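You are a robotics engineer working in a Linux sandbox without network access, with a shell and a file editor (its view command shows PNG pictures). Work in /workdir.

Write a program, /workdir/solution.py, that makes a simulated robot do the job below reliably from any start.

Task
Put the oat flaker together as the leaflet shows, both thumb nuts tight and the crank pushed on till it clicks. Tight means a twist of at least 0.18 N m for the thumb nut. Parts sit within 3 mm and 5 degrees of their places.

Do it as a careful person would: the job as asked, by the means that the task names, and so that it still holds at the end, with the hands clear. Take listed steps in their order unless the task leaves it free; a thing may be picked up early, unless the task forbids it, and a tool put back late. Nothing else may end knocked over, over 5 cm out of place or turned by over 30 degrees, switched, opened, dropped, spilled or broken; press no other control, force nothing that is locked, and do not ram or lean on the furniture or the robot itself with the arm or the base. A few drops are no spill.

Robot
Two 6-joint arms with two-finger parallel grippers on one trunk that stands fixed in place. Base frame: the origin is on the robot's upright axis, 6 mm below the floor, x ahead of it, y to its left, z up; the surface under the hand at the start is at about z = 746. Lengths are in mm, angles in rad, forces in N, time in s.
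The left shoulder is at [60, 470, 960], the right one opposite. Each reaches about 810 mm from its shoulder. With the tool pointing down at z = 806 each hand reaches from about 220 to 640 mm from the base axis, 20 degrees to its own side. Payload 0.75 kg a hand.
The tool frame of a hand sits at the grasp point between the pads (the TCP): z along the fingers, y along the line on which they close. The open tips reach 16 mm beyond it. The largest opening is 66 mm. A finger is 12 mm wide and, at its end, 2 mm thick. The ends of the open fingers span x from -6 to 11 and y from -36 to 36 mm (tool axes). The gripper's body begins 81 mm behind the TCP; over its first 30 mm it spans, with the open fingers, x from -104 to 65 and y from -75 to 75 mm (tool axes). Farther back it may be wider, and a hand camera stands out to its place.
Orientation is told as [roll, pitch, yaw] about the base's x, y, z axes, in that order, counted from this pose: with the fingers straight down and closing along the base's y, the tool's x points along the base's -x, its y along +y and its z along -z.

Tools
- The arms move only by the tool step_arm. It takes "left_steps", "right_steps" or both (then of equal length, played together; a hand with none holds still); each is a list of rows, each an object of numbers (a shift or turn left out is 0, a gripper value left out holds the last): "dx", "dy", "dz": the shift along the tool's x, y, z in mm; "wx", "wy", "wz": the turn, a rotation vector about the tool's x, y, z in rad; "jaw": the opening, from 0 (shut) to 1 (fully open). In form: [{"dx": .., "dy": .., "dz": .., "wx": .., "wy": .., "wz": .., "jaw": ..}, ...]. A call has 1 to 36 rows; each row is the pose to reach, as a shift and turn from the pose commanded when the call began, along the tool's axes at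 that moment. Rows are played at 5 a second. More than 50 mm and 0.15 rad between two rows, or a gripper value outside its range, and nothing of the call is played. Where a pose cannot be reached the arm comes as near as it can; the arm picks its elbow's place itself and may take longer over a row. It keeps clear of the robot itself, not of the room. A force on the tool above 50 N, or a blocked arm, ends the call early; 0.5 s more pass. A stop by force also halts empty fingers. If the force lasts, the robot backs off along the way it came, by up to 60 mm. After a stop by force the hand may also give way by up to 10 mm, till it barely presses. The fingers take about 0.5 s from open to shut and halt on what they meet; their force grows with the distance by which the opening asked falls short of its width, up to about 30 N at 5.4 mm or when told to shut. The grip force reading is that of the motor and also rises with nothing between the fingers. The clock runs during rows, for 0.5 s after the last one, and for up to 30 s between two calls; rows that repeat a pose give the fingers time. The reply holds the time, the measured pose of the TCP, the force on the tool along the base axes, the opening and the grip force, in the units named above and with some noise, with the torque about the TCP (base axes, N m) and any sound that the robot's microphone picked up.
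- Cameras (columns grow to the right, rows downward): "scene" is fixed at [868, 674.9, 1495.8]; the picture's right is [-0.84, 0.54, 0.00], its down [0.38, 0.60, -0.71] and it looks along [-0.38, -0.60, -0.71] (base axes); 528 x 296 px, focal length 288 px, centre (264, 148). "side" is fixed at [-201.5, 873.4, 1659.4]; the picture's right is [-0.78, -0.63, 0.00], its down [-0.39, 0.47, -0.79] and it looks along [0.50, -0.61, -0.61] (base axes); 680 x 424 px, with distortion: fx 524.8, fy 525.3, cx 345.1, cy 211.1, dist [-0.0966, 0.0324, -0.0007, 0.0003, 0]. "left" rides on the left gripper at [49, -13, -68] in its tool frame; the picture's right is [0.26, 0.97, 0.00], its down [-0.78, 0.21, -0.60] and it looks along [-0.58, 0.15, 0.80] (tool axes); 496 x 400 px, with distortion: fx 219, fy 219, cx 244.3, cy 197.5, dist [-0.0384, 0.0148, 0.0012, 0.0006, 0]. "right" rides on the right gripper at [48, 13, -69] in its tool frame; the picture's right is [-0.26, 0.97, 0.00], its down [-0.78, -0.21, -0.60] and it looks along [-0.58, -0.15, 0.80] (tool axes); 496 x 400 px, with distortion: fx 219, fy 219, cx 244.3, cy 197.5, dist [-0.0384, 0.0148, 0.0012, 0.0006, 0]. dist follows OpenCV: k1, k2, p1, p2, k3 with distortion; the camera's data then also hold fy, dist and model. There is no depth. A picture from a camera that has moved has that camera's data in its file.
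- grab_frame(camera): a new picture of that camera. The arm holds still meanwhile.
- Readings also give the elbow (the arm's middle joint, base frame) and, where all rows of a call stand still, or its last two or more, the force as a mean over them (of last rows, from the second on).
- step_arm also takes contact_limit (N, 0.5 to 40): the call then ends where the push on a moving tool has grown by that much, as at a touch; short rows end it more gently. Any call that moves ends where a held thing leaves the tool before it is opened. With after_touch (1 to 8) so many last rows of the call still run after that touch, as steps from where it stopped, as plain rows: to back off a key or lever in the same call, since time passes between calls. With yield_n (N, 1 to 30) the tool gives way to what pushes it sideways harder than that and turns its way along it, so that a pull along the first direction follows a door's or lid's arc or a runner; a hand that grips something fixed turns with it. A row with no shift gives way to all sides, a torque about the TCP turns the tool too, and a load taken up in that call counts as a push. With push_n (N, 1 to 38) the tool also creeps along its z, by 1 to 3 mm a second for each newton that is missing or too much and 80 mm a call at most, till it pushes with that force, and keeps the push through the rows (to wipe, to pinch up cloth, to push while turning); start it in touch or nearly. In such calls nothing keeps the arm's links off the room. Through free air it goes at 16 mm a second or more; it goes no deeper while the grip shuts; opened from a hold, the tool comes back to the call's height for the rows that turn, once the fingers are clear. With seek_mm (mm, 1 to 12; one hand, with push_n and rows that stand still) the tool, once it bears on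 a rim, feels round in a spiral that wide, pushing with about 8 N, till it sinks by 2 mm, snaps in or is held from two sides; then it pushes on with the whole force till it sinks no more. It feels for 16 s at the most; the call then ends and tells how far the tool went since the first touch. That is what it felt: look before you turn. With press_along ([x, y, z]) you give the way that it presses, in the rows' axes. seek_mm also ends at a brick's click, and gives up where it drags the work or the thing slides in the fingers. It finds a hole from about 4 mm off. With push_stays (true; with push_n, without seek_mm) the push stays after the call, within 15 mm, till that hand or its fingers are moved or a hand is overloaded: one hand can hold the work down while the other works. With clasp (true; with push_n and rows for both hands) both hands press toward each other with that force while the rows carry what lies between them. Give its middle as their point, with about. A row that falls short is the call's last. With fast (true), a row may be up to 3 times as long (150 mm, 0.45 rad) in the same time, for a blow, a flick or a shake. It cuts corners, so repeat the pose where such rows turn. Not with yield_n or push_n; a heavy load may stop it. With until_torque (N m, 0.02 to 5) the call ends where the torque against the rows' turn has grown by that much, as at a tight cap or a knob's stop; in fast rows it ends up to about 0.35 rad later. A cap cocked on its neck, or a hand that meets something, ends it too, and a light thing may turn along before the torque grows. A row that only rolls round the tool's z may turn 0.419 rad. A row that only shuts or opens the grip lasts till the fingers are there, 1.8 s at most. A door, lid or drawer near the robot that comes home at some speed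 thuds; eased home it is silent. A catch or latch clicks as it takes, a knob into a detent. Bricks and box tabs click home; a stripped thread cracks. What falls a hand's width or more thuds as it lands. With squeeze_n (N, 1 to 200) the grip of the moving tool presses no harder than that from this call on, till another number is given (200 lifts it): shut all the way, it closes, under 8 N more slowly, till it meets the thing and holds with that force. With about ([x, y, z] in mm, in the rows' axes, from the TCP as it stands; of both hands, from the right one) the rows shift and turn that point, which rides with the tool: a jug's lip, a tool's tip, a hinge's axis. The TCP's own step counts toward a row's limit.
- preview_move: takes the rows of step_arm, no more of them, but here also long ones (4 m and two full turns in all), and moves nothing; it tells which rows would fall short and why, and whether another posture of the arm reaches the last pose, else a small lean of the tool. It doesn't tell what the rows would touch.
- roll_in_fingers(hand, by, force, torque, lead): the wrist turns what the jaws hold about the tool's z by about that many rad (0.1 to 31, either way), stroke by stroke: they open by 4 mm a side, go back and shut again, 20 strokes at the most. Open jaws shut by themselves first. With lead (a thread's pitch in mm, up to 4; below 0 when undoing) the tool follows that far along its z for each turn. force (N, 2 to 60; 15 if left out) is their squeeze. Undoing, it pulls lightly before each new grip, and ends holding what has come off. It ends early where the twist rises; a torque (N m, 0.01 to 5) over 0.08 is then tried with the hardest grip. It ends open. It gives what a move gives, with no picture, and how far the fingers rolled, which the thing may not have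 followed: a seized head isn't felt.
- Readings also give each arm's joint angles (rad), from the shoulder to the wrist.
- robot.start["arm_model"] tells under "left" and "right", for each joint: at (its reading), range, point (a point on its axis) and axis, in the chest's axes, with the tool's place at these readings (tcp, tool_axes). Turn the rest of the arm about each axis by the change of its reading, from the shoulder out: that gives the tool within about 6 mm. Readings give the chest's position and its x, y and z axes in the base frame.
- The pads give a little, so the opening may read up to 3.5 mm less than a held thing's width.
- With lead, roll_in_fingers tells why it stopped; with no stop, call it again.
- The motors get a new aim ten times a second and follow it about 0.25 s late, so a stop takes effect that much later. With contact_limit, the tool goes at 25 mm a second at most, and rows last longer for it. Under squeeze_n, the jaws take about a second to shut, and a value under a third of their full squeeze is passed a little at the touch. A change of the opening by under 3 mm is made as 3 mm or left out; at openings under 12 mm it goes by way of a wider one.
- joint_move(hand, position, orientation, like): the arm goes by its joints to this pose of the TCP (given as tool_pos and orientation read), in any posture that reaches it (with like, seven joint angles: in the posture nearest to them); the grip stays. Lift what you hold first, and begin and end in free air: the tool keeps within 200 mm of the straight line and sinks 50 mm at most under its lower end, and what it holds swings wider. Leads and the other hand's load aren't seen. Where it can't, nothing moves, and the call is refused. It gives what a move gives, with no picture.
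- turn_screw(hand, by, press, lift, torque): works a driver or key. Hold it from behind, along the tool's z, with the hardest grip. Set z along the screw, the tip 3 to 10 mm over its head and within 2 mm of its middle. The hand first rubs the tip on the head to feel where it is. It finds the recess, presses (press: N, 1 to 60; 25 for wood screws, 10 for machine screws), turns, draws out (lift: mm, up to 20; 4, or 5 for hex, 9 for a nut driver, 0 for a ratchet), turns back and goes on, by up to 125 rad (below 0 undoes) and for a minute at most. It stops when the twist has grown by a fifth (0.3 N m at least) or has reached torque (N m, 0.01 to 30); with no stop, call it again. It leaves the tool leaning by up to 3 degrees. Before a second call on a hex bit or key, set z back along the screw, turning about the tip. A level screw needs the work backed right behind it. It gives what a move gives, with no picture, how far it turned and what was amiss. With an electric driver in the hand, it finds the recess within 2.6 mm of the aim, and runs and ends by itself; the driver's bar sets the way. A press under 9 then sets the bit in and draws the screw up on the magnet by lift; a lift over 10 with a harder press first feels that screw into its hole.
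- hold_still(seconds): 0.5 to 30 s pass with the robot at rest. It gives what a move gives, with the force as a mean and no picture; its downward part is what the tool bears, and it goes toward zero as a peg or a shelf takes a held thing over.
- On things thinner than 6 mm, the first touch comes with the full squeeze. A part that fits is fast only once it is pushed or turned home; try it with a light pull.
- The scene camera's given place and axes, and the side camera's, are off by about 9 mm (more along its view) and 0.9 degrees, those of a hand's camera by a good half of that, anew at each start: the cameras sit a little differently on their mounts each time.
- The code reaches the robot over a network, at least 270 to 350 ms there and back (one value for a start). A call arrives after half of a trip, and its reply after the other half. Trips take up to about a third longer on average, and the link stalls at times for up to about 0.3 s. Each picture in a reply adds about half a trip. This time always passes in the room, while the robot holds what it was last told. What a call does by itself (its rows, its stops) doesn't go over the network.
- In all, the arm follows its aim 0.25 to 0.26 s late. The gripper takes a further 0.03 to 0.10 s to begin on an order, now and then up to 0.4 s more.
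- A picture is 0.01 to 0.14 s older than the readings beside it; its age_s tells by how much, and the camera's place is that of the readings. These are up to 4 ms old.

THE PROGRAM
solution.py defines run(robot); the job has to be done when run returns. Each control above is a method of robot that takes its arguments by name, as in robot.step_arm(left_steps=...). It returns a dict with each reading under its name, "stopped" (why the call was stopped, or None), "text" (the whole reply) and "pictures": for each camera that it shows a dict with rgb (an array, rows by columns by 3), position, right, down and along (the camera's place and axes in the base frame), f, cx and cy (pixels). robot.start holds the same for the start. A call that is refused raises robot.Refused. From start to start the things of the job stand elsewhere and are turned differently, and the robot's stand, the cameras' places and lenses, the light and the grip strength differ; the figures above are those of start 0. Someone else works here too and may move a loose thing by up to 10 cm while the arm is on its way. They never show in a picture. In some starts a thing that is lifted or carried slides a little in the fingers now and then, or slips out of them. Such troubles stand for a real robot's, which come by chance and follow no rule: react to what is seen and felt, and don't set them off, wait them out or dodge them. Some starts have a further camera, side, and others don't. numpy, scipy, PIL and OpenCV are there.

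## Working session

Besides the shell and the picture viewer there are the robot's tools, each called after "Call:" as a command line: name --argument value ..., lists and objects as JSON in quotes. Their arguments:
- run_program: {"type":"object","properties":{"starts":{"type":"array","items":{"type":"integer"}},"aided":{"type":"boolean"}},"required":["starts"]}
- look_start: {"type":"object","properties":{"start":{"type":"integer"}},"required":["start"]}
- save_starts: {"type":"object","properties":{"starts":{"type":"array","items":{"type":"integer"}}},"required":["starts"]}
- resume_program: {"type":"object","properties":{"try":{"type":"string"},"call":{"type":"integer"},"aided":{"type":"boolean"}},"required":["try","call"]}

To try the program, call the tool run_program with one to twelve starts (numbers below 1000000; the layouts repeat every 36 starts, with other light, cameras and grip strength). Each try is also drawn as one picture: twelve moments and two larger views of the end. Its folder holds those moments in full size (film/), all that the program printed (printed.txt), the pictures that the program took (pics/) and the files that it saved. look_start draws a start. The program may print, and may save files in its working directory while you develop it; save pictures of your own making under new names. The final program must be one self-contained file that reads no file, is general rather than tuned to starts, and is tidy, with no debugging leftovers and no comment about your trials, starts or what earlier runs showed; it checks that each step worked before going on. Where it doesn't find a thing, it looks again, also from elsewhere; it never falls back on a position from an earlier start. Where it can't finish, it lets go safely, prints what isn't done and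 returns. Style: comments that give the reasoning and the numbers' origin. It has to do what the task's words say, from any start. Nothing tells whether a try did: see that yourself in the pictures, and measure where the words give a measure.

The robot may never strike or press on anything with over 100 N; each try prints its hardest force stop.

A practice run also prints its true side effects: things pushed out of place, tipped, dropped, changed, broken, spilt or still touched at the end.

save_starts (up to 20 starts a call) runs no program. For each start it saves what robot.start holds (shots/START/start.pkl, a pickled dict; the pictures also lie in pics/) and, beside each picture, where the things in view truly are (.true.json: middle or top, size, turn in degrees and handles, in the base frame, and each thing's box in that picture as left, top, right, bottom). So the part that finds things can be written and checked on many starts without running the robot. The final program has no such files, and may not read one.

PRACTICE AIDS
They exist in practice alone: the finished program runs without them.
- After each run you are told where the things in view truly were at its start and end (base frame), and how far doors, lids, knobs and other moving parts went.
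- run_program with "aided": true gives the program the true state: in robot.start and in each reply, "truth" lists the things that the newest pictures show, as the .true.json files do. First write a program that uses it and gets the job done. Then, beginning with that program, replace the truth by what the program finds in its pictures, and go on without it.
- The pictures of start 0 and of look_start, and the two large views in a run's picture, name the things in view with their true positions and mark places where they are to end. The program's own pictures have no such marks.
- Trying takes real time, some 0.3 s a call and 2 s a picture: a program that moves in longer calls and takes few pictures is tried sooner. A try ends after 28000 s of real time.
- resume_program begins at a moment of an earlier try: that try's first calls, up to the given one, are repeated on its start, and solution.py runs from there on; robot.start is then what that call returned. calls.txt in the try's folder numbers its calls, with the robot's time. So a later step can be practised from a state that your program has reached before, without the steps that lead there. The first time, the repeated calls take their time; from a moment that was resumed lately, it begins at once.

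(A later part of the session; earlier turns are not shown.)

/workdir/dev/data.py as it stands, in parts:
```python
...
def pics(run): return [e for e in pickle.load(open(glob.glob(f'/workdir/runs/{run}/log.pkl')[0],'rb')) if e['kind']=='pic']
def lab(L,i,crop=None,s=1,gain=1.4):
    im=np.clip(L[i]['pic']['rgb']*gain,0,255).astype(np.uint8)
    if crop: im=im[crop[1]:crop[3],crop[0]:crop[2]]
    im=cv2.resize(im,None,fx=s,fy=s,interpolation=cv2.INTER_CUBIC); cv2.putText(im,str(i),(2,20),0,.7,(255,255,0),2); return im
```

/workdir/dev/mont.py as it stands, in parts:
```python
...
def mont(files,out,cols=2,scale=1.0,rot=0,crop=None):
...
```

```bash
cd /workdir; cat src/a_head.py src/b_shape.py src/c_picture.py
```

```text
"""Puts the oat flaker together.  Lengths are in mm, angles in rad."""
import itertools
import math

import cv2
import numpy as np
from scipy.spatial import ConvexHull
from scipy.spatial.transform import Rotation

cv2.setNumThreads(1)
X, Y, Z = np.eye(3)
DEG = math.pi / 180
HANDS = ("left", "right")


# ---------------------------------------------------------------- poses

def unit(v):
    return v / (np.linalg.norm(v, axis=-1, keepdims=True) + 1e-12)


def skew(v):
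    return np.array([[0, -v[2], v[1]], [v[2], 0, -v[0]], [-v[1], v[0], 0]])


def rot(w):
    """Rotation matrix of a rotation vector."""
    return cv2.Rodrigues(np.asarray(w, float))[0]


def rotvec(R):
    return Rotation.from_matrix(R).as_rotvec()


def wrap(a, period=2 * math.pi):
    return (a + period / 2) % period - period / 2


def pose(p=(0, 0, 0), R=None):
    T = np.eye(4)
    T[:3, 3] = p
    if R is not None:
        T[:3, :3] = R
    return T


def inv(T):
    return pose(-T[:3, :3].T @ T[:3, 3], T[:3, :3].T)


def carry(T, points):
    return np.asarray(points, float) @ T[:3, :3].T + T[:3, 3]


def nudge(T, d):
    """T shifted by d[:3] and turned by d[3:6] about its own origin, both along the outer axes."""
    return pose(T[:3, 3] + d[:3], rot(d[3:6]) @ T[:3, :3])


def gap(A, B):
    """The nudge that takes B to A."""
    return np.r_[A[:3, 3] - B[:3, 3], rotvec(A[:3, :3] @ B[:3, :3].T)]


def lever(r):
    """How a nudge of one point shows at a point r farther on the same rigid thing."""
    A = np.eye(6)
    A[:3, 3:] = -skew(r)
    return A


def both(R):
    """Turns both halves of a nudge."""
    return np.kron(np.eye(2), R)


def shifted(T, v):
    return pose(T[:3, 3] + v, T[:3, :3])


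def yaw_of(T):
    return math.atan2(T[1, 0] - T[0, 1], T[0, 0] + T[1, 1])


def level(p, yaw=0.0):
    return pose(p, rot(yaw * Z))


# ---------------------------------------------------------------- shapes

class Shape:
    """A thing as its sharp edges (for matching pictures) and convex solids (for hiding and bumping).

    An edge is kept as short pieces: middle, run, the normals of its two faces, and a flag for
    the rim of a hole.  Barrels are round walls, whose outline depends on the point of view.
    """

    def __init__(self, spacing=1.5):
        self.spacing = spacing
        self.pieces, self.barrels, self.corners = [], [], []

    def line(self, a, b, n1, n2, hole=0):
        a, b = np.asarray(a, float), np.asarray(b, float)
        n = max(1, round(np.linalg.norm(b - a) / self.spacing))
        for i in range(n):
            self.pieces.append(np.r_[a + (b - a) * (i + .5) / n, (b - a) / n, n1, n2, hole])
        return self

    def ring(self, centre, r, axis=Z, hole=0, inward=False):
        """The rim between a flat face that looks along the axis and a round wall."""
        n = max(12, round(2 * math.pi * r / self.spacing))
        for out in circle(axis, n):
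            wall = -out if hole or inward else out
            self.pieces.append(np.r_[centre + r * out, np.cross(axis, out) * 2 * math.pi * r / n, axis, wall, hole])
        return self

    def solid(self, points):
        self.corners.append(np.array(points, float))
        return self

    def box(self, xs, ys, zs):
        return self.solid(list(itertools.product(xs, ys, zs)))

    def prism(self, outline, u, v, lo, hi):
        """The edges of a counter-clockwise outline in the (u, v) plane, drawn out along u x v."""
        w = np.cross(u, v)
        p = [a * u + b * v for a, b in outline]
        out = [unit(np.cross(b - a, w)) for a, b in zip(p, p[1:] + p[:1])]
        for i, (a, b) in enumerate(zip(p, p[1:] + p[:1])):
            self.line(a + lo * w, b + lo * w, -w, out[i]).line(a + hi * w, b + hi * w, w, out[i])
            if out[i] @ out[i - 1] < .85:
                self.line(a + lo * w, a + hi * w, out[i], out[i - 1])
        return self

    def lathe(self, profile, centre=(0, 0, 0), axis=Z):
        """Round walls through the (radius, height) points, which rise along the axis."""
        ends = [(np.asarray(centre) + h * axis, r) for r, h in profile]
        for (a, ra), (b, rb) in zip(ends, ends[1:]):
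            if np.linalg.norm(b - a) > .01:
                self.barrels.append((a, b, ra, rb))
                self.solid(np.r_[a + ra * circle(axis, 14), b + rb * circle(axis, 14)])
        return self

    def done(self):
        self.edges = np.array(self.pieces).reshape(-1, 13)
        planes = [np.unique(ConvexHull(c).equations.round(5), axis=0) for c in self.corners]
        self.planes = np.concatenate(planes)
        self.starts = np.cumsum([0] + [len(p) for p in planes[:-1]])
        self.hull = np.concatenate(self.corners)
        self.middle = (self.hull.min(0) + self.hull.max(0)) / 2
        self.radius = np.linalg.norm(self.hull - self.middle, axis=1).max()
        return self

    def seen_from(self, eye):
        """Middles, runs, outward directions, weights and kinds of the edges that face the eye.

        Kinds: 0 a fold between two faces in view, 1 outline, 2 the rim of a hole.
        """
        e = self.edges
        to_eye = unit(eye - e[:, :3])
        f1, f2 = (e[:, 6:9] * to_eye).sum(1), (e[:, 9:12] * to_eye).sum(1)
        low, high = np.minimum(f1, f2), np.maximum(f1, f2)
        # a fold beside a face seen nearly edge-on melts into the outline next to it
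        weight = np.where(low <= 0, 1.0, np.clip((low - .08) * 4, 0, .6))
        weight[e[:, 12] > 0] = 1.5
        kind = np.where(e[:, 12] > 0, 2, low <= 0)
        keep = np.where(e[:, 12] > 0, f1 > .12, high > 0) & (weight > 0)
        rows = [np.c_[e[:, :6], e[:, 6:9] + e[:, 9:12], weight, kind][keep]]
        for a, b, ra, rb in self.barrels:
            length = np.linalg.norm(b - a)
            axis, slope = (b - a) / length, (rb - ra) / length
            along = (eye - a) @ axis
            side = eye - a - along * axis
            c = (ra + slope * along) / (np.linalg.norm(side) + 1e-9)
            if abs(c) < .97:
                n = max(1, round(length / self.spacing))
                t = (np.arange(n)[:, None] + .5) / n
                for sign in (1, -1):
                    out = c * unit(side) + sign * math.sqrt(1 - c * c) * np.cross(axis, unit(side))
                    run = b - a + (rb - ra) * out
                    rows.append(np.c_[a + ra * out + t * run, np.tile(np.r_[run / n, out, 1, 1], (n, 1))])
        e = np.concatenate(rows)
        return e[:, :3], e[:, 3:6], e[:, 6:9], e[:, 9], e[:, 10].astype(int)

    def hides(self, eye, points, grow=-.5):
        """Which of the points have a solid between them and the eye."""
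        rays = points - eye
        t = np.clip(rays @ (self.middle - eye) / (rays * rays).sum(1), 0, 1)
        near = np.linalg.norm(eye + t[:, None] * rays - self.middle, axis=1) < self.radius + max(grow, 0)
        hidden = np.zeros(len(points), bool)
        if near.any():
            start = self.planes[:, :3] @ eye + self.planes[:, 3] - grow
            rate = rays[near] @ self.planes[:, :3].T
            cross = -start / np.where(rate == 0, 1e-9, rate)
            enter = np.maximum.reduceat(np.where(rate < 0, cross, 0), self.starts, axis=1)
            leave = np.minimum.reduceat(np.where(rate >= 0, cross, 1), self.starts, axis=1)
            hidden[near] = (np.maximum(enter, 0) < np.minimum(leave, 1)).any(1)
        return hidden

    def distance(self, points):
        """A lower bound of each point's distance from the solids; below zero inside."""
        d = points @ self.planes[:, :3].T + self.planes[:, 3]
        return np.maximum.reduceat(d, self.starts, axis=1).min(1)


def circle(axis, n):
    u = unit(np.cross(axis, X if abs(axis[0]) < .9 else Y))
    a = 2 * math.pi * (np.arange(n)[:, None] + .5) / n
    return np.cos(a) * u + np.sin(a) * np.cross(axis, u)


def oblong(a, b):
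    return [(-a, -b), (a, -b), (a, b), (-a, b)]


# ---------------------------------------------------------------- matching shapes to pictures

class Picture:
    """A camera picture with its lens and its colour gradients."""

    BINS = 8

    def __init__(self, data):
        self.rgb = data["rgb"].astype(np.float32)
        self.h, self.w = self.rgb.shape[:2]
        self.f = np.array([data["f"], data.get("fy", data["f"])], float)
        self.c = np.array([data["cx"], data["cy"]], float)
        self.dist = np.array(data.get("dist", [0] * 5), float)
        u, _, vt = np.linalg.svd(np.array([data["right"], data["down"], data["along"]], float).T)
        self.told = pose(data["position"], u @ vt)
        # brightness, red against blue and green against both; hue counts more, as shade leaves it alone
        mix = np.array([[1 / 3, 1 / 3, 1 / 3], [.8, 0, -.8], [-.8, 1.6, -.8]], np.float32)
        layers = cv2.GaussianBlur(self.rgb, (0, 0), .7) @ mix.T
        layers[..., 1:] = cv2.GaussianBlur(np.ascontiguousarray(layers[..., 1:]), (0, 0), .7)
        # contrast is taken against the brightness nearby, so that a shadowed edge counts as a lit one does
        near = cv2.GaussianBlur(layers[..., 0], (0, 0), 5)[..., None] + 25
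        self.gx = cv2.Sobel(layers, cv2.CV_32F, 1, 0) / 8 / near
        self.gy = cv2.Sobel(layers, cv2.CV_32F, 0, 1) / 8 / near
        self.maps = {}

    def project(self, p):
        x, y = (p[..., i] / np.maximum(p[..., 2], 1) for i in (0, 1))
        r2 = np.minimum(x * x + y * y, 4)
        k1, k2, p1, p2, k3 = self.dist
        s = 1 + r2 * (k1 + r2 * (k2 + r2 * k3))
        return self.c + self.f * np.stack([x * s + 2 * p1 * x * y + p2 * (r2 + 2 * x * x),
                                           y * s + 2 * p2 * x * y + p1 * (r2 + 2 * y * y)], -1)

    def rays(self, uv):
        K = np.array([[self.f[0], 0, self.c[0]], [0, self.f[1], self.c[1]], [0, 0, 1]])
        xy = cv2.undistortPoints(np.array(uv, float).reshape(-1, 1, 2), K, self.dist).reshape(-1, 2)
        return np.c_[xy, np.ones(len(xy))]

    def inside(self, uv, margin=3):
        return (uv > margin).all(-1) & (uv < [self.w - 1 - margin, self.h - 1 - margin]).all(-1)

    @staticmethod
    def read(layer, uv):
        uv = uv.astype(np.float32)
        return cv2.remap(layer, uv[..., 0], uv[..., 1], cv2.INTER_LINEAR, borderMode=cv2.BORDER_REPLICATE)

    @staticmethod
    def clarity(across, along):
        """0 to 1 from squared gradients; wood grain gives about 0.02 a pixel, a real edge 0.05 and more."""
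        e = np.maximum(across - 2 * along, 0)
        return e / (e + .035 ** 2)

    def nearness(self, reach):
        """For each edge direction: how clear an edge lies within about that many pixels."""
        if reach not in self.maps:
            xx, xy, yy = ((a * b).sum(2) for a, b in ((self.gx, self.gx), (self.gx, self.gy), (self.gy, self.gy)))
            disc = cv2.getStructuringElement(cv2.MORPH_ELLIPSE, (2 * (reach // 2) + 1,) * 2)
            layers = []
            for a in np.arange(self.BINS) * math.pi / self.BINS:
                c, s = math.cos(a), math.sin(a)
                across = c * c * xx + 2 * c * s * xy + s * s * yy
                m = cv2.dilate(self.clarity(across, xx + yy - across), disc)
                # print and other clutter has edges everywhere, and so proves little
                layers.append(cv2.GaussianBlur(m, (0, 0), reach / 2) - .6 * cv2.blur(m, (6 * reach + 9,) * 2))
            self.maps[reach] = np.array(layers)
        return self.maps[reach]

    def peaks(self, uv, normal, dark, reach):
        """The three clearest edges across each sample: their offsets in pixels and their clarity."""
        steps = np.arange(-reach - .5, reach + .6, .5)
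        at = uv[:, None] + steps[:, None] * normal[:, None]
        gx, gy = self.read(self.gx, at), self.read(self.gy, at)
        nx, ny = normal[:, :1, None], normal[:, 1:, None]
        g = gx * nx + gy * ny
        e = (g * g).sum(2)
        clear = self.clarity(e, ((gx * ny - gy * nx) ** 2).sum(2))
        clear *= np.where(dark[:, None] * g[..., 0] < 0, .15, 1)
        e = np.sqrt(e)
        a, b, c = e[:, :-2], e[:, 1:-1], e[:, 2:]
        # of two clear edges side by side the stronger one is the better guess
        clear = clear[:, 1:-1] * ((b >= a) & (b > c)) * np.sqrt(b / (e.max(1, keepdims=True) + 1e-9))
        offset = steps[1:-1] + .25 * (a - c) / np.minimum(a - 2 * b + c, -1e-9)
        best = np.argsort(-clear, axis=1)[:, :3]
        return np.take_along_axis(offset, best, 1), np.take_along_axis(clear, best, 1)


class Outline:
    """The edges of a shape that a picture should show, and how they move with its pose and size.

    The seven unknowns are a nudge of the shape in the camera's frame and a change of its size.
    `covers` lists (shape, pose in the camera's frame, size, margin) of what may stand in front.
    """

    def __init__(self, pic, shape, T, size, covers=(), most=260):
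        eye = inv(T)[:3, 3] / size
        p, run, out, weight, kind = shape.seen_from(eye)
        q = carry(T, p * size)
        uv = pic.project(q)
        tangent = pic.project(carry(T, (p + run / 2) * size)) - pic.project(carry(T, (p - run / 2) * size))
        weight = weight * np.linalg.norm(tangent, axis=1)
        self.whole = weight.sum()
        keep = np.flatnonzero((q[:, 2] > 15) & pic.inside(uv))
        # pieces are thinned evenly along the edges, to one in about 2.5 pixels at the most
        total = np.cumsum(weight[keep])
        step = max(2.5, weight[keep].sum() / (1.5 * most))
        marks = np.floor(total / step)
        count = np.diff(marks, prepend=0)
        keep, count = keep[count > 0], count[count > 0]
        free = ~shape.hides(eye, p[keep])
        self.whole -= step * count[~free].sum()
        for other, U, other_size, margin in covers:
            back = inv(U)
            free[free] = ~other.hides(back[:3, 3] / other_size, carry(back, q[keep[free]]) / other_size, margin)
        keep = keep[free]
        self.pic, self.size = pic, size
        self.local, self.run, self.out, self.kind = p[keep], run[keep], out[keep], kind[keep]
        self.weight = step * count[free]
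        self.length = self.weight.sum()
        self.dark = np.where(self.kind == 2, 1.0, 0.0)
        if len(keep):
            self.place(T, size)

    def place(self, T, size):
        pic, R = self.pic, T[:3, :3]
        arm = self.local @ R.T * size
        q = arm + T[:3, 3]
        self.uv = pic.project(q)
        D = np.stack([pic.project(q + .1 * a) - self.uv for a in (X, Y, Z)], 2) * 10
        tangent = unit(np.einsum("nij,nj->ni", D, self.run @ R.T))
        self.normal = np.c_[-tangent[:, 1], tangent[:, 0]]
        # normals point out of the material; at a hole they point from the dark to the light
        outward = (np.einsum("nij,nj->ni", D, self.out @ R.T) * self.normal).sum(1)
        centreward = (np.einsum("nij,nj->ni", D, np.cross(self.run, self.out) @ R.T) * self.normal).sum(1)
        self.normal *= np.where(np.where(self.kind == 2, centreward, outward) < 0, -1, 1)[:, None]
        self.J2 = np.concatenate([D, np.cross(arm[:, None], D), np.einsum("nij,nj->ni", D, arm / size)[..., None]], 2)
        self.J = np.einsum("ni,nij->nj", self.normal, self.J2)

    def guesses(self, root, rng, most):
        """Likely offsets from the prior (in units of its square root), by a random search from coarse to fine."""
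        pick = np.linspace(0, len(self.uv) - 1, min(len(self.uv), 110)).astype(int)
        uv, J, w = self.uv[pick], self.J2[pick] @ root, self.weight[pick] / self.weight[pick].sum()
        angle = np.arctan2(self.normal[pick, 1], self.normal[pick, 0])
        bins = np.round(angle / math.pi * Picture.BINS).astype(int) % Picture.BINS
        # the search runs along the directions in which the prior moves the outline most
        _, swing, axes = np.linalg.svd((J * np.sqrt(w)[:, None, None]).reshape(-1, 7), full_matrices=False)
        J = (J @ axes.T).reshape(-1, 7).astype(np.float32)

        def score(z, reach):
            at = np.rint(uv + (z.astype(np.float32) @ J.T).reshape(len(z), -1, 2)).astype(int)
            value = self.pic.nearness(reach)[bins, np.clip(at[..., 1], 0, self.pic.h - 1),
                                             np.clip(at[..., 0], 0, self.pic.w - 1)]
            return (value * self.pic.inside(at, 1)) @ w - .004 * (z * z).sum(1)

        def leaders(z, value, n, apart):
            order, found = z[np.argsort(-value)], []
            while len(order) and len(found) < n:
                found.append(order[0])
                order = order[np.linalg.norm((order - order[0]) * swing, axis=1) > apart]
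            return np.array(found)

        reach = 6 if swing[0] > 7 else 3
        count = int(np.clip(12 * np.prod(np.maximum(2.5 * swing / reach, 1)), 200, 5000))
        z = rng.normal(size=(count, 7)) * np.clip(swing / reach, 0, 1.25)
        z = leaders(z, score(z, reach), 3 * most, reach)
        for reach, stride in [(6, 4), (6, 3), (3, 2.5), (3, 1.5), (3, 1)][0 if reach == 6 else 2:]:
            trial = z[:, None] + rng.normal(size=(len(z), 50, 7)) * np.minimum(.6 * stride / swing, .5)
            trial[:, 0] = z
            value = score(trial.reshape(-1, 7), reach).reshape(len(z), -1)
            z = trial[np.arange(len(z)), value.argmax(1)]
        return leaders(z, value.max(1), most, 2.5) @ axes


class Match:
    """The pose and size of a shape that best explain a picture's edges, given a prior with covariance P.

    `share` is the part of the expected edge length that was found; `info` and `pull` are the
    picture's own say (inverse covariance and gradient) at the pose found.
    """

    NOISE = 1.6  # px, as if each pixel of edge were that far off: neighbours err together, by about 0.3 px

    def __init__(self, pic, shape, T, size, P, covers=(), tries=4):
        self.share, self.merit, self.length, self.seen, self.T, self.size = 0.0, -np.inf, 0.0, 0.0, T, size
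        line = Outline(pic, shape, T, size, covers)
        if line.length < 25:
            return
        values, vectors = np.linalg.eigh(P)
        root = vectors * np.sqrt(np.maximum(values, 1e-14))
        starts = [np.zeros(7)]
        if np.sqrt(((line.J @ root) ** 2).sum(1).mean()) > 1.5:
            starts += list(line.guesses(root, np.random.default_rng(0), tries))
        for z in starts:
            if np.abs(line.J @ root @ z).max() > 8:
                own = Outline(pic, shape, nudge(T, root @ z), size + root[6] @ z, covers)
            else:
                own = line
            if own.length >= 25:
                z, merit = self.settle(own, T, size, root, z, ((4, 2.0), (3, 1.2), (2, .8)))[:2]
                merit = merit * min(1, own.length / line.length) * min(line.length, 400) / 6 - z @ z / 2
                if merit > self.merit:
                    self.merit, best = merit, z
        if self.merit > -np.inf:
            line = Outline(pic, shape, nudge(T, root @ best), size + root[6] @ best, covers, most=500)
            if line.length >= 25:
                z, self.share, self.info, self.pull = self.settle(line, T, size, root, best, ((2, .9), (2, .7)))
                self.T, self.size, self.surprise = nudge(T, root @ z), size + root[6] @ z, math.sqrt(z @ z)
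                self.line, self.length, self.seen = line, line.length, line.length / max(line.whole, 1)

    def settle(self, line, T, size, root, z, rounds):
        """Weighted least squares, in which each sample leans toward the edges near it."""
        for reach, sigma in rounds:
            line.place(nudge(T, root @ z), size + root[6] @ z)
            offset, clear = line.pic.peaks(line.uv, line.normal, line.dark, reach)
            A, start = line.J @ root, z
            for _ in range(4):
                miss = offset - (A @ (z - start))[:, None]
                like = clear * np.exp(-.5 * (miss / sigma) ** 2)
                w = like / (like.sum(1, keepdims=True) + .15) * (line.weight / self.NOISE ** 2)[:, None]
                wsum, wmiss = w.sum(1), (w * miss).sum(1)
                step = np.linalg.solve(A.T * wsum @ A + np.eye(7), A.T @ wmiss - z)
                z = z + step
        line.found = like.max(1)
        line.miss = (w * offset).sum(1) / (wsum + 1e-9)
        line.trust = wsum
        return z, line.found @ line.weight / line.length, line.J.T * wsum @ line.J, line.J.T @ (wmiss - wsum * (A @ step))
```

```bash
cd /workdir; cat dev/lib1.py dev/core.py dev/data.py dev/models0.py dev/bundle.py dev/truth.py
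```

```text
import numpy as np, pickle, math, time
from scipy.spatial.transform import Rotation as Rot
R0=np.diag([-1.,1,-1])
def rpy(o): return Rot.from_euler('xyz',o).as_matrix()@R0
def to_rpy(R): return Rot.from_matrix(R@R0).as_euler('xyz')
def Rx(a): c,s=math.cos(a),math.sin(a); return np.array([[1,0,0],[0,c,-s],[0,s,c]])
def Ry(a): c,s=math.cos(a),math.sin(a); return np.array([[c,0,s],[0,1,0],[-s,0,c]])
def Rz(a): c,s=math.cos(a),math.sin(a); return np.array([[c,-s,0],[s,c,0],[0,0,1]])
SH={'left':np.array([60.,470,960]),'right':np.array([60.,-470,960])}
UP=np.array([59.55,0,300]); FORE=300.; HAND=199.7
TA=np.array([[0,0,1.],[0,1,0],[-1,0,0]])
# q: az, shoulder, elbow, roll, pitch, roll (signs as for the right arm)
def fk(h,q,full=False):
    A=Rz(q[0]); B=A@Ry(q[1]); e=SH[h]+B@UP; F=A@Ry(q[1]+q[2]-math.pi/2); w=e+F[:,0]*FORE
    G=F@Rx(q[3]); H=G@Ry(q[4])@Rx(q[5]); p=w+H[:,0]*HAND
    if full:
        ax=np.array([A[:,2],A[:,1],A[:,1],F[:,0],G[:,1],H[:,0]]); pt=np.array([SH[h],SH[h],e,w,w,w])
        return p,H@TA,ax,pt
    return p,H@TA
def jac(h,q):
    p,R,ax,pt=fk(h,q,True); return np.vstack([np.cross(ax,p-pt).T,ax.T])
def ik(h,p,R,near=None):
    w=np.array(p)-HAND*R[:,2]-SH[h]; az=math.atan2(w[1],w[0]); r=math.hypot(w[0],w[1]); d=np.linalg.norm(w); L=np.linalg.norm(UP); off=math.atan2(UP[0],UP[2])
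    c=(d*d-L*L-FORE*FORE)/(2*L*FORE)
    if abs(c)>1: return None
    b=math.acos(c); q2=math.atan2(r,w[2])-math.atan2(FORE*math.sin(b),L+FORE*c)-off; q3=b+off
    M=(Rz(az)@Ry(q2+q3-math.pi/2)).T@R@TA.T
    q5=math.acos(np.clip(M[0,0],-1,1)); q4=math.atan2(M[1,0],-M[2,0]); q6=math.atan2(M[0,1],M[0,2])
    s=[np.array([az,q2,q3,q4,q5,q6]),np.array([az,q2,q3,q4-math.copysign(math.pi,q4),-q5,q6-math.copysign(math.pi,q6)])]
    if near is None: return s[0]
    return min(s,key=lambda x:np.abs(x-near).sum())
def qread(h,r):
    j=np.array(r[h+'_joint angles']); s=-1 if h=='left' else 1
    return np.array([s*j[0],j[1],j[3],s*j[4],j[5],s*j[6]])
def look_R(h,along,down_hint):
    s=1 if h=='left' else -1
    a=np.array([-.58,.15*s,.8]); a/=np.linalg.norm(a); d=np.array([-.78,.21*s,-.6]); d-=a*(a@d); d/=np.linalg.norm(d)
    A_=np.array(along,float); A_/=np.linalg.norm(A_); D=np.array(down_hint,float); D-=A_*(A_@D); D/=np.linalg.norm(D)
    return np.stack([np.cross(D,A_),D,A_],1)@np.stack([np.cross(d,a),d,a],1).T
class A:
    def __init__(s,robot):
        s.r=robot; s.last=robot.start; s.log=[]; s.cmd={h:(np.array(robot.start[h+'_tool_pos']),rpy([0,0,0])) for h in SH}; s.tag=''
    def note(s,r,kind,h):
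        s.last=r; s.log.append(dict(kind=kind,h=h,tag=s.tag,cmd=s.cmd[h],r={k:v for k,v in r.items() if k not in('pictures',)}))
        return r
    def save(s): pickle.dump(s.log,open('log.pkl','wb'))
    def pose(s,h): return np.array(s.last[h+'_tool_pos']),rpy(s.last[h+'_orientation'])
    def jm(s,h,p,R):
        r=s.r.joint_move(hand=h,position=[float(x) for x in p],orientation=[float(x) for x in to_rpy(R)]); s.cmd[h]=(np.array(p,float),R); return s.note(r,'jm',h)
    def play(s,h,poses,jaw=None,**kw):
        p0,Rc=s.cmd[h]; rows=[]
        for p,R in poses:
            r=dict(zip(['dx','dy','dz','wx','wy','wz'],map(float,[*(Rc.T@(np.array(p,float)-p0)),*Rot.from_matrix(Rc.T@R).as_rotvec()])))
            if jaw is not None: r['jaw']=jaw
            rows.append(r)
        r=s.r.step_arm(**{h+'_steps':rows},**kw); s.cmd[h]=(np.array(poses[-1][0],float),poses[-1][1])
        if r['stopped'] or 'out of reach' in r['text']: print('STOP',r['stopped'],[l for l in r['text'].split('\n') if 'reach' in l])
        return s.note(r,'step',h)
    def go(s,h,p,R,jaw=None,step=40,rstep=.13,hold=0,**kw):
        p0,Rc=s.cmd[h]; d=np.array(p,float)-p0; w=Rot.from_matrix(Rc.T@R).as_rotvec()
        n=max(1,math.ceil(np.linalg.norm(d)/step),math.ceil(np.linalg.norm(w)/rstep))
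        return s.play(h,[(p0+d*min(1,i/n),Rc@Rot.from_rotvec(w*min(1,i/n)).as_matrix()) for i in range(1,n+1+hold)],jaw,**kw)
    def goq(s,h,q,jaw=None,step=35,rstep=.12,hold=0,**kw):
        q0=ik(h,*s.cmd[h],near=qread(h,s.last)); n=1
        while True:
            P=[fk(h,q0+(q-q0)*i/n) for i in range(n+1)]
            if all(np.linalg.norm(a[0]-b[0])<step and Rot.from_matrix(a[1].T@b[1]).magnitude()<rstep for a,b in zip(P,P[1:])): break
            n+=1
        P=P[1:]+[P[-1]]*hold
        for i in range(0,len(P),36): r=s.play(h,P[i:i+36],jaw,**kw)
        return r
    def hold(s,h,t): return s.note(s.r.hold_still(seconds=t),'hold',h)
    def pic(s,c):
        r=s.r.grab_frame(camera=c); p=r['pictures'][c]
        s.log.append(dict(kind='pic',h=c,tag=s.tag,pic=p,r={k:v for k,v in s.last.items() if k!='pictures'},truth=r.get('truth')))
        return p
QLO=np.array([-3.05,-1.81,.25,-3.0,-1.8,-3.0]); QHI=np.array([3.05,1.2,3.05,3.0,2.15,3.0])
def tool(az,tilt,roll=0): return Rz(az)@Ry(-tilt)@R0@Rz(roll)
def camtool(h):
    s=1 if h=='left' else -1
    a=np.array([-.58,.15*s,.8]); a/=np.linalg.norm(a); d=np.array([-.78,.21*s,-.6]); d-=a*(a@d); d/=np.linalg.norm(d)
    return np.array([49,-13*s,-68.]),np.stack([np.cross(d,a),d,a],1)
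def lookpose(h,X,R,dist,v=-.25):
    c,C=camtool(h); d=C@np.array([0,v,1.]); d/=np.linalg.norm(d)
    return np.array(X)-R@(c+d*dist)
def okq(q): return q is not None and (q>QLO).all() and (q<QHI).all() and q[2]>.55
import glob,sys
import os; os.environ["OMP_NUM_THREADS"]=os.environ["OPENBLAS_NUM_THREADS"]="1"
sys.path.insert(0,'/workdir/dev')
for f in sorted(glob.glob('/workdir/src/*.py')): exec(compile(open(f).read(),f,'exec'))
from data import pics,lab
from mont import mont
import json,pickle,time
SC=np.array(json.load(open('/workdir/dev/scales.json')))*.9627
np.set_printoptions(precision=2,suppress=True,linewidth=180)
def draw(pic,lines,s=2,crop=None,gain=1.3,text=''):
    im=cv2.resize(np.clip(pic.rgb*gain,0,255).astype(np.uint8),None,fx=s,fy=s,interpolation=cv2.INTER_CUBIC)
    for l in lines:
        if l is None or not l.length: continue
        f=getattr(l,'found',np.ones(len(l.uv))*-1)
        for uv,k in zip(l.uv,f):
            u,v=np.round((uv+.5)*s-.5).astype(int); r=0 if s<3 else 1
            cv2.circle(im,(u,v),r,(0,255,255) if k<0 else (0,255,0) if k>.35 else (255,0,0),-1)
    if crop is not None:
        x0,y0,w,h=crop; x0=int(np.clip(x0,0,pic.w-w)); y0=int(np.clip(y0,0,pic.h-h)); im=im[y0*s:(y0+h)*s,x0*s:(x0+w)*s].copy()
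    cv2.putText(im,text,(3,16),0,.55,(255,255,0),1)
    return im
def cov(*s): return np.diag(np.array(s,float)**2)
import pickle,glob,numpy as np,cv2
def pics(run): return [e for e in pickle.load(open(glob.glob(f'/workdir/runs/{run}/log.pkl')[0],'rb')) if e['kind']=='pic']
def lab(L,i,crop=None,s=1,gain=1.4):
    im=np.clip(L[i]['pic']['rgb']*gain,0,255).astype(np.uint8)
    if crop: im=im[crop[1]:crop[3],crop[0]:crop[2]]
    im=cv2.resize(im,None,fx=s,fy=s,interpolation=cv2.INTER_CUBIC); cv2.putText(im,str(i),(2,20),0,.7,(255,255,0),2); return im
def base_shape(g):
    s=Shape(2.0); a,b,h=g['a'],g['b'],g['h']
    s.prism(oblong(a,b),X,Y,-h,0).box((-a,a),(-b,b),(-h,0))
    for y in (g['y'],-g['y']):
        o=[(u,v+y) for u,v in oblong(g['gl'],g['gw'])]
        for (p,q) in zip(o,o[1:]+o[:1]):
            p,q=np.r_[p,0],np.r_[q,0]; s.line(p,q,Z,unit(np.cross(Z,q-p)),hole=1)
        s.lathe([(g['r'],0),(g['r'],g['top']-1)],(0,y,0)); s.ring(np.array([0,y,g['top']]),g['r']-.7)
    s.ring(np.zeros(3),g['cr'],hole=1)
    c=np.array([g['sx'],g['sy'],0]); s.lathe([(g['so'],0),(g['so'],g['sh'])],c).ring(c+g['sh']*Z,g['so']).ring(c+g['sh']*Z,g['si'],hole=1)
    return s.done()
G0=dict(a=75,b=100,h=17.6,y=56,gl=55.7,gw=9.76,r=2.8,top=142.9,cr=26.4,sx=-52,sy=84,so=10.5,si=7.4,sh=21.6)
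from core import *
from scipy.spatial import cKDTree
def bundle(build,g,views,free,P,iters=5,lens=False,verbose=True,reach0=4):
    """views: dicts pic,T,size,covers,cam ; per-view pose free with prior P"""
    g=dict(g); cams=sorted({v['cam'] for v in views}); n=len(free)+(4*len(cams) if lens else 0); tot=np.zeros((len(cams),4))
    for it in range(iters):
        sh=build(g); pert=[build({**g,k:g[k]+1e-3}) for k in free]; H=np.eye(n)*1e-1; b=np.zeros(n); shares=[]; rms=[]
        for v in views:
            p=v['pic']; m=Match(p,sh,v['T'],v['size'],v.get('P',P),v.get('covers',()))
            if m.share<.2: continue
            v['T']=m.T; v['m']=m; l=m.line; shares.append(m.share)
            sig=max(.7,2.0-it*.5); l.place(m.T,v['size']); off,cl=p.peaks(l.uv,l.normal,l.dark,reach0)
            like=cl*np.exp(-.5*(off/sig)**2); w=like/(like.sum(1,keepdims=True)+.15)*l.weight[:,None]/1.6**2; W=w.sum(1); r=(w*off).sum(1)/(W+1e-9)
            rms.append(np.sqrt((W*r*r).sum()/W.sum()))
            eye=inv(m.T)[:3,3]/v['size']; p0=sh.seen_from(eye)[0]; idx=cKDTree(p0).query(l.local)[1]; G=np.zeros((len(r),n))
            for j,s2 in enumerate(pert):
                p1=s2.seen_from(eye)[0]
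                if len(p1)!=len(p0): continue
                d=(p1-p0)[idx]/1e-3; d[np.linalg.norm(d,axis=1)>5]=0
                G[:,j]=(l.J[:,:3]*(d@m.T[:3,:3].T*v['size'])).sum(1)
            if lens:
                j=len(free)+4*cams.index(v['cam']); d=(l.uv-p.c)/p.f; G[:,j]=(l.normal*d).sum(1); G[:,j+1:j+3]=l.normal; G[:,j+3]=(l.normal*d).sum(1)*(d*d).sum(1)*2.19
            J=l.J[:,:6]; A=J.T*W@J+np.linalg.inv(v.get('P',P)[:6,:6]); C=G.T*W@J; S=C@np.linalg.inv(A)
            H+=G.T*W@G-S@C.T; b+=G.T@(W*r)-S@(J.T@(W*r))
        x=np.linalg.solve(H,b); sd=np.sqrt(np.diag(np.linalg.inv(H)))
        for j,k in enumerate(free): g[k]+=x[j]
        if lens:
            tot+=x[len(free):].reshape(-1,4)
            for v in views:
                j=len(free)+4*cams.index(v['cam']); v['pic'].f=v['pic'].f+x[j]; v['pic'].c=v['pic'].c+x[j+1:j+3]; v['pic'].dist=v['pic'].dist+[x[j+3]*.01,0,0,0,0]
    if verbose:
        print('share %.3f rms %.3f n %d'%(np.mean(shares),np.mean(rms),len(shares)),' '.join('%s=%.2f(%.2f)'%(k,g[k],sd[j]) for j,k in enumerate(free)))
        if lens: print(cams,'df dcx dcy dk1%\n',tot,sd[len(free):len(free)+4])
    return g
import json,glob,sys
def truth(s):
    out=[]
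    for f in sorted(glob.glob(f'/workdir/shots/{s}/pics/*.true.json')):
        for t in json.load(open(f))['things']:
            if not any(o['name']==t['name'] and o['centre']==t['centre'] for o in out): out.append(t)
    return sorted(out,key=lambda t:t['name'])
if __name__=='__main__':
    for s in sys.argv[1:]:
        print('start',s)
        for t in truth(s): print('  ',t['name'].ljust(14),t['centre'],t['size'],t['yaw'],t['tilt'],t['foot_top_z'],{k:v for k,v in t.items() if k not in('name','centre','size','yaw','tilt','foot_top_z','box')} or '')
```

```bash
cd /workdir; cat dev/t1.py dev/t2.py dev/t3.py dev/ex4.py dev/mont.py dev/bases.py; python dev/truth.py 18; ls runs/007_start18; ls shots/18 shots/18/pics
```

```text
from core import *
exec(open('/workdir/dev/models0.py').read())
L=pics('007_start18'); sh=base_shape(G0); ims=[]
B=level([497,-17,766],-2*DEG)
for i,e in enumerate(L):
    if e['tag']!='base': continue
    t=time.time(); p=Picture(e['pic']); T=inv(p.told)@B
    A=lever(T[:3,3]); P=np.zeros((7,7)); P[:6,:6]=A@cov(7,7,7,.04,.04,.04)@A.T+cov(3,3,3,.01,.01,.01); P[6,6]=1e-8
    m=Match(p,sh,T,SC[18],P)
    g=gap(B@inv(m.T),p.told)
    print(i,'share %.2f len %d surprise %.1f t %.2f'%(m.share,m.length,m.surprise,time.time()-t),g[:3],g[3:]/DEG)
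    if i in(0,2,5,7,10,13,50,55,60,65,68,70): ims.append(draw(p,[m.line],2,(80,0,320,250),text=str(i)))
mont(ims,'/workdir/dev/m.png',3)
from bundle import *
exec(open('/workdir/dev/models0.py').read())
views=[]; sh=base_shape(G0)
for run,B,s in (('007_start18',level([493,-18,766],-2*DEG),18),('007_start8',level([527,25,761],10*DEG),8)):
    for i,e in enumerate(pics(run)):
        if e['tag']!='base': continue
        p=Picture(e['pic']); T=inv(p.told)@B
        A=lever(T[:3,3]); P=np.zeros((7,7)); P[:6,:6]=A@cov(8,8,8,.04,.04,.04)@A.T+cov(5,5,3,.01,.01,.02); P[6,6]=1e-8
        m=Match(p,sh,T,SC[s],P)
        if m.share<.45: print(run,i,m.share); continue
        views.append(dict(pic=p,T=m.T,size=SC[s],cam=(s,e['h']),e=e,start=s))
P=cov(1,1,1,.005,.005,.005,1e-5)*9
free=[k for k in G0 if k!='y']
g=bundle(base_shape,G0,views,free,P,iters=3)
pickle.dump([dict(T=v['T'],info=v['m'].info,told=v['pic'].told,e=v['e']['r'],h=v['e']['h'],start=v['start']) for v in views],open('/tmp/views.pkl','wb'))
from core import *
import lib1
from scipy.optimize import least_squares
V=pickle.load(open('/tmp/views.pkl','rb'))
MOUNT={}
for h in HANDS:
    for s in (18,8):
        Ms=[inv(pose(v['e'][h+'_tool_pos'],lib1.rpy(v['e'][h+'_orientation'])))@v['told'] for v in V if v['h']==h and v['start']==s]
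        d=np.array([gap(M,Ms[0]) for M in Ms]); M=nudge(Ms[0],d.mean(0)); print(h,s,M[:3,3],np.round(rotvec(M[:3,:3])*1000,1),'sd',d.std(0)*[1,1,1,1e3,1e3,1e3]); MOUNT[h,s]=M
def torque(h,q):
    p,R,ax,pt=lib1.fk(h,q,True); S,e,w=pt[0],pt[2],pt[3]
    ms=[(.8,(S+e)/2,1),(.85,(e+w)/2,2),(.75,w+R[:,2]*90,4)]
    t=np.zeros(6)
    for m,c,j in ms:
        for i in range(j+1): t[i]+=np.cross((c-pt[i])/1000,-9.81*m*Z)@ax[i]
    return t
for v in V:
    h=v['h']; T=v['told']@inv(MOUNT[h,v['start']]); v['q']=lib1.ik(h,T[:3,3],T[:3,:3],lib1.qread(h,v['e'])); v['tau']=torque(h,v['q'])
    v['mt']=lib1.jac(h,v['q']).T@np.r_[np.array(v['e'][h+'_ft_force'])/1000,v['e'][h+'_moment']]
pickle.dump((V,MOUNT),open('/tmp/views2.pkl','wb'))
for s in (18,8):
  for name,feat in (('off',lambda v:np.zeros((0,6))),('flex',lambda v:np.diag(v['tau'])[[1,2,3,4]]*.01),('flex+sign',lambda v:np.r_[np.diag(v['tau'])[[1,2,3,4]]*.01,np.diag(np.tanh(v['tau']/.1))[[3]]*.01]),('flex+gain',lambda v:np.r_[np.diag(v['tau'])[[1,2,3,4]]*.01,np.diag(v['q']-[0,0,1.5,0,1,0])*.01]),('flex+mt',lambda v:np.r_[np.diag(v['tau'])[[1,2,3,4]]*.01,np.diag(v['mt'])*.003])):
    W=[v for v in V if v['start']==s]; nf=len(feat(W[0])); n=12+nf
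    def errs(x):
        B=level(x[:3],x[3]); out=[]
        for v in W:
            h=v['h']; y=x[4+n*HANDS.index(h):][:n]
            T=pose(*lib1.fk(h,v['q']+y[:6]*.03+y[12:]@feat(v))); C=T@nudge(MOUNT[h,s],y[6:12]*[3,3,3,.006,.006,.006])
            Cm=B@inv(v['T']); out.append(gap(Cm@inv(C)@T,T))
        return np.array(out)
    x0=np.r_[500,0,765,0,np.zeros(2*n)]
    r=least_squares(lambda x:np.r_[(errs(x)/[1,1,1,.005,.005,.005]).ravel(),x[4:]],x0,loss='soft_l1')
    e=errs(r.x); print(s,name,'rms',e.std(0)*[1,1,1,1e3,1e3,1e3],'B',r.x[:4])
    if name in('flex','flex+gain'):
        for k in (0,1): y=r.x[4+n*k:][:n]; print('     off mrad',y[:6]*30,'mount',y[6:12]*[3,3,3,6,6,6],'feat',y[12:]*10)
def run(robot):
    a=A(robot); rng=np.random.default_rng(1)
    T={}
    for t in robot.start['truth']: T.setdefault(t['name'],[]).append(np.array(t['centre']))
    z0=T['flaker side'][0][2]-62
    B=np.array([493,-18,z0+45]) if abs(z0-748)<2.5 else np.array([531,25,z0+45])
    print(z0,B,list(T))
    def safe(h,p,R,zmin):
        pts=[p+R@np.array(v) for v in [(0,36,16),(0,-36,16),(65,75,-81),(65,-75,-81),(-104,75,-81),(-104,-75,-81),(70,0,-60),(0,0,-200)]]
        return min(x[2] for x in pts)>zmin and max(x[0] for x in pts)<690 and min(x[0] for x in pts)>150
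    for h,sg in(('left',1),('right',-1)):
        a.jm(h,[330,sg*330,1050],rpy([0,0,0]))
    for h,sg in(('left',1),('right',-1)):
        n=0; a.tag='base'
        while n<22:
            R=tool(-sg*rng.uniform(-.5,1.5),rng.uniform(-.3,1.5),(0 if n<10 else math.pi*rng.choice([1,.5,-.5]))+rng.uniform(-.4,.4))
            p=lookpose(h,B,R,rng.uniform(170,300),rng.uniform(-.45,-.2))
            q=ik(h,p,R)
            if not okq(q) or abs(q[3])>1.7 or abs(q[4])<.25 or not safe(h,p,R,z0+175): continue
            up=fk(h,q); a.go(h,a.cmd[h][0]+[0,0,0],a.cmd[h][1]) if False else None
            q1=q.copy(); q1[1]-=.25; qq=ik(h,*a.cmd[h],qread(h,a.last)); qq[1]-=.25
            a.goq(h,qq,step=45,rstep=.14); a.goq(h,q1,step=45,rstep=.14); a.goq(h,q,hold=1); a.pic(h); n+=1
        for name in (['flaker side','bearing block','bearing clamp','top plate','thumb nut','flake cup','flaker brush'] if h=='left' else ['long roller','crank','hopper','hopper lid']):
            X=T[name][-1]; n=0; a.tag=name; tries=0
            while n<4 and tries<20000:
                tries+=1
                R=tool(rng.uniform(-1.5,1.5),rng.uniform(-.3,1.3),rng.uniform(-math.pi,math.pi))
                p=lookpose(h,X,R,rng.uniform(130,160+tries/100),rng.uniform(-.3,-.1))
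                q=ik(h,p,R)
                if not okq(q) or abs(q[3])>1.7 or abs(q[4])<.25 or not safe(h,p,R,z0+(145 if h=='left' else 110 if 'hopper' in name else 65)): continue
                if h=='right' and not 'hopper' in name and max(p[0],(p+R@[-104,0,-81])[0])>X[0]+60: continue
                q1=q.copy(); q1[1]-=.25; qq=ik(h,*a.cmd[h],qread(h,a.last)); qq[1]-=.25
                a.goq(h,qq,step=45,rstep=.14); a.goq(h,q1,step=45,rstep=.14); a.goq(h,q,hold=1); a.pic(h); n+=1
        qq=ik(h,*a.cmd[h],qread(h,a.last)); qq[1]-=.25; a.goq(h,qq)
        a.goq(h,ik(h,[330,sg*330,1050],rpy([0,0,0])))
    a.save()
import sys
from PIL import Image, ImageDraw
def mont(files,out,cols=2,scale=1.0,rot=0,crop=None):
    ims=[]
    for f in files:
        im=Image.open(f).convert('RGB') if isinstance(f,str) else Image.fromarray(f)
        if crop: im=im.crop(crop)
        if rot: im=im.rotate(rot,expand=True)
        if scale!=1: im=im.resize((int(im.width*scale),int(im.height*scale)),Image.BICUBIC)
        if isinstance(f,str): ImageDraw.Draw(im).text((3,3),f.split('/')[-1],fill=(255,255,0))
        ims.append(im)
    w=max(i.width for i in ims);h=max(i.height for i in ims)
    M=Image.new('RGB',(w*cols,h*((len(ims)+cols-1)//cols)))
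    for i,im in enumerate(ims): M.paste(im,((i%cols)*w,(i//cols)*h))
    M.save(out)
if __name__=='__main__':
    import argparse
    a=argparse.ArgumentParser();a.add_argument('f',nargs='+');a.add_argument('-o',default='/workdir/dev/m.png');a.add_argument('-c',type=int,default=2);a.add_argument('-s',type=float,default=1);a.add_argument('-r',type=int,default=0);a.add_argument('--crop',default=None)
    a=a.parse_args(); mont(a.f,a.o,a.c,a.s,a.r,tuple(map(int,a.crop.split(','))) if a.crop else None)
import sys; sys.path.insert(0,'dev')
from geo import *
from mont import mont
from truth import truth
from scipy.optimize import least_squares
from scipy.spatial.transform import Rotation as Rot
ims=[]
for s in range(36):
    best=[]
    T=truth(s); z0=min(t['foot_top_z'][0] for t in T if t['name']=='flaker side')-5
    for cam in ('side','scene'):
        p=loadpic(f'shots/{s}/pics/000_{cam}.png'); tt=[t for t in json.load(open(f'shots/{s}/pics/000_{cam}.true.json'))['things'] if 'box' in t]
        X=np.array([t['centre'] for t in tt]); U=np.array([[(t['box'][0]+t['box'][2])/2,(t['box'][1]+t['box'][3])/2] for t in tt])
        def mk(x):
            R=Rot.from_rotvec(x[3:]/1000).as_matrix(); q=dict(p); q['position']=p['position']+x[:3]
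            for k in('right','down','along'): q[k]=R@p[k]
            return q
        x=least_squares(lambda x:np.r_[(proj(mk(x),X)-U).ravel(),x/10],np.zeros(6),loss='soft_l1').x
        q=mk(x)
        Xg,Yg=np.meshgrid(np.arange(700,250,-2.),np.arange(150,-300,-2.),indexing='ij')
        uv=proj(q,np.stack([Xg,Yg,Xg*0+z0+18],-1)).reshape(*Xg.shape,2).astype(np.float32)
        im=cv2.remap(p['rgb'],uv[...,0],uv[...,1],cv2.INTER_CUBIC)
        f=im.astype(float); m=((f[...,0]>1.35*f[...,2])&(f[...,0]>f[...,1]*1.05)&(f[...,0]>70)).astype(np.uint8)
        m=cv2.morphologyEx(m,cv2.MORPH_CLOSE,np.ones((5,5)))
        n,lab,st,c=cv2.connectedComponentsWithStats(m)
        if n>1:
            i=1+np.argmax(st[1:,4]); r=cv2.minAreaRect(np.argwhere(lab==i)[:,::-1].astype(np.float32))
            best.append((st[i,4],im,r))
    a,im,r=max(best,key=lambda b:b[0])
    x,y=700-2*r[0][1],150-2*r[0][0]
    print(s,a*4,round(x),round(y),np.round(np.array(r[1])*2),round(-((r[2]+45)%90-45)),'dL',round(np.hypot(x-60,y-470)),'dR',round(np.hypot(x-60,y+470)),'z',z0)
    im=im.copy(); cv2.putText(im,str(s),(2,12),0,.4,(255,255,0)); ims.append(im)
mont(ims,'dev/m.png',9,.7)
start 18
   bearing block  [580.0, 259.0, 763.0] [18.0, 73.0, 20.0] -90.0 0 [753.0, 773.0] 
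   bearing block  [571.0, 202.0, 763.0] [18.0, 73.0, 20.0] -67.0 0 [753.0, 773.0] 
   bearing clamp  [470.0, 260.0, 761.0] [18.0, 73.0, 16.0] -90.0 0 [753.0, 769.0] 
   bearing clamp  [439.0, 209.0, 761.0] [18.0, 73.0, 16.0] -59.0 0 [753.0, 769.0] 
   crank          [364.0, -445.0, 764.0] [94.0, 22.0, 66.0] 2.0 90 [753.0, 775.0] 
   flake cup      [453.0, 380.0, 779.0] [56.0, 55.0, 52.0] -90.0 0 [753.0, 805.0] 
   flaker brush   [450.0, 312.0, 811.0] [18.0, 18.0, 116.0] -90.0 0 [753.0, 869.0] 
   flaker side    [570.0, 389.0, 810.0] [18.0, 110.0, 115.0] -90.0 0 [753.0, 868.0] 
   flaker side    [570.0, 329.0, 810.0] [18.0, 110.0, 115.0] -90.0 0 [753.0, 868.0] 
   hopper         [518.0, -238.0, 796.0] [97.0, 95.0, 86.0] 67.0 0 [753.0, 839.0] 
   hopper lid     [508.0, -384.0, 772.0] [100.0, 100.0, 38.0] -116.0 0 [753.0, 791.0] 
   long roller    [405.0, -315.0, 775.0] [34.0, 34.0, 160.0] -178.0 90 [755.0, 795.0] 
   short roller   [330.0, -306.0, 775.0] [34.0, 34.0, 136.0] -178.0 90 [755.0, 795.0] 
   thumb nut      [294.0, 219.0, 757.0] [26.0, 26.0, 18.0] 136.0 0 [748.0, 766.0] 
   thumb nut      [342.0, 417.0, 763.0] [26.0, 26.0, 18.0] 99.0 7 [752.0, 774.0] 
   top plate      [363.0, 240.0, 760.0] [150.0, 54.0, 14.0] -90.0 0 [753.0, 767.0] 
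calls.txt
film
film.png
log.pkl
pics
printed.txt
solution.py
shots/18:
pics
start.pkl

shots/18/pics:
000_left.json
000_left.png
000_left.true.json
000_right.json
000_right.png
000_right.true.json
000_scene.json
000_scene.png
000_scene.true.json
000_side.json
000_side.png
000_side.true.json
```

View /workdir/start0/pics/000_scene.png

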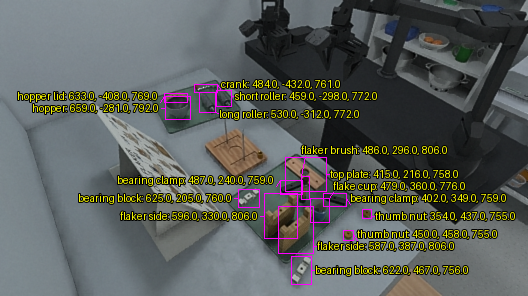

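```bash
cd /workdir; cat > dev/v.py <<'E'
import sys; sys.path.insert(0,'/workdir/dev')
from data import *; from mont import mont
run=sys.argv[1]; L=pics(run); idx=[int(i) for i in sys.argv[2].split(',')]
s=float(sys.argv[3]) if len(sys.argv)>3 else 1; cols=int(sys.argv[4]) if len(sys.argv)>4 else 3
crop=tuple(map(int,sys.argv[5].split(','))) if len(sys.argv)>5 else None
mont([lab(L,i,crop,s) for i in idx],'/workdir/dev/m.png',cols)
E
python dev/v.py 007_start18 22,23,24,25,26,27,28,29,30,31,32,33 1.5 4 110,40,380,270
```

```text
(no output)
```

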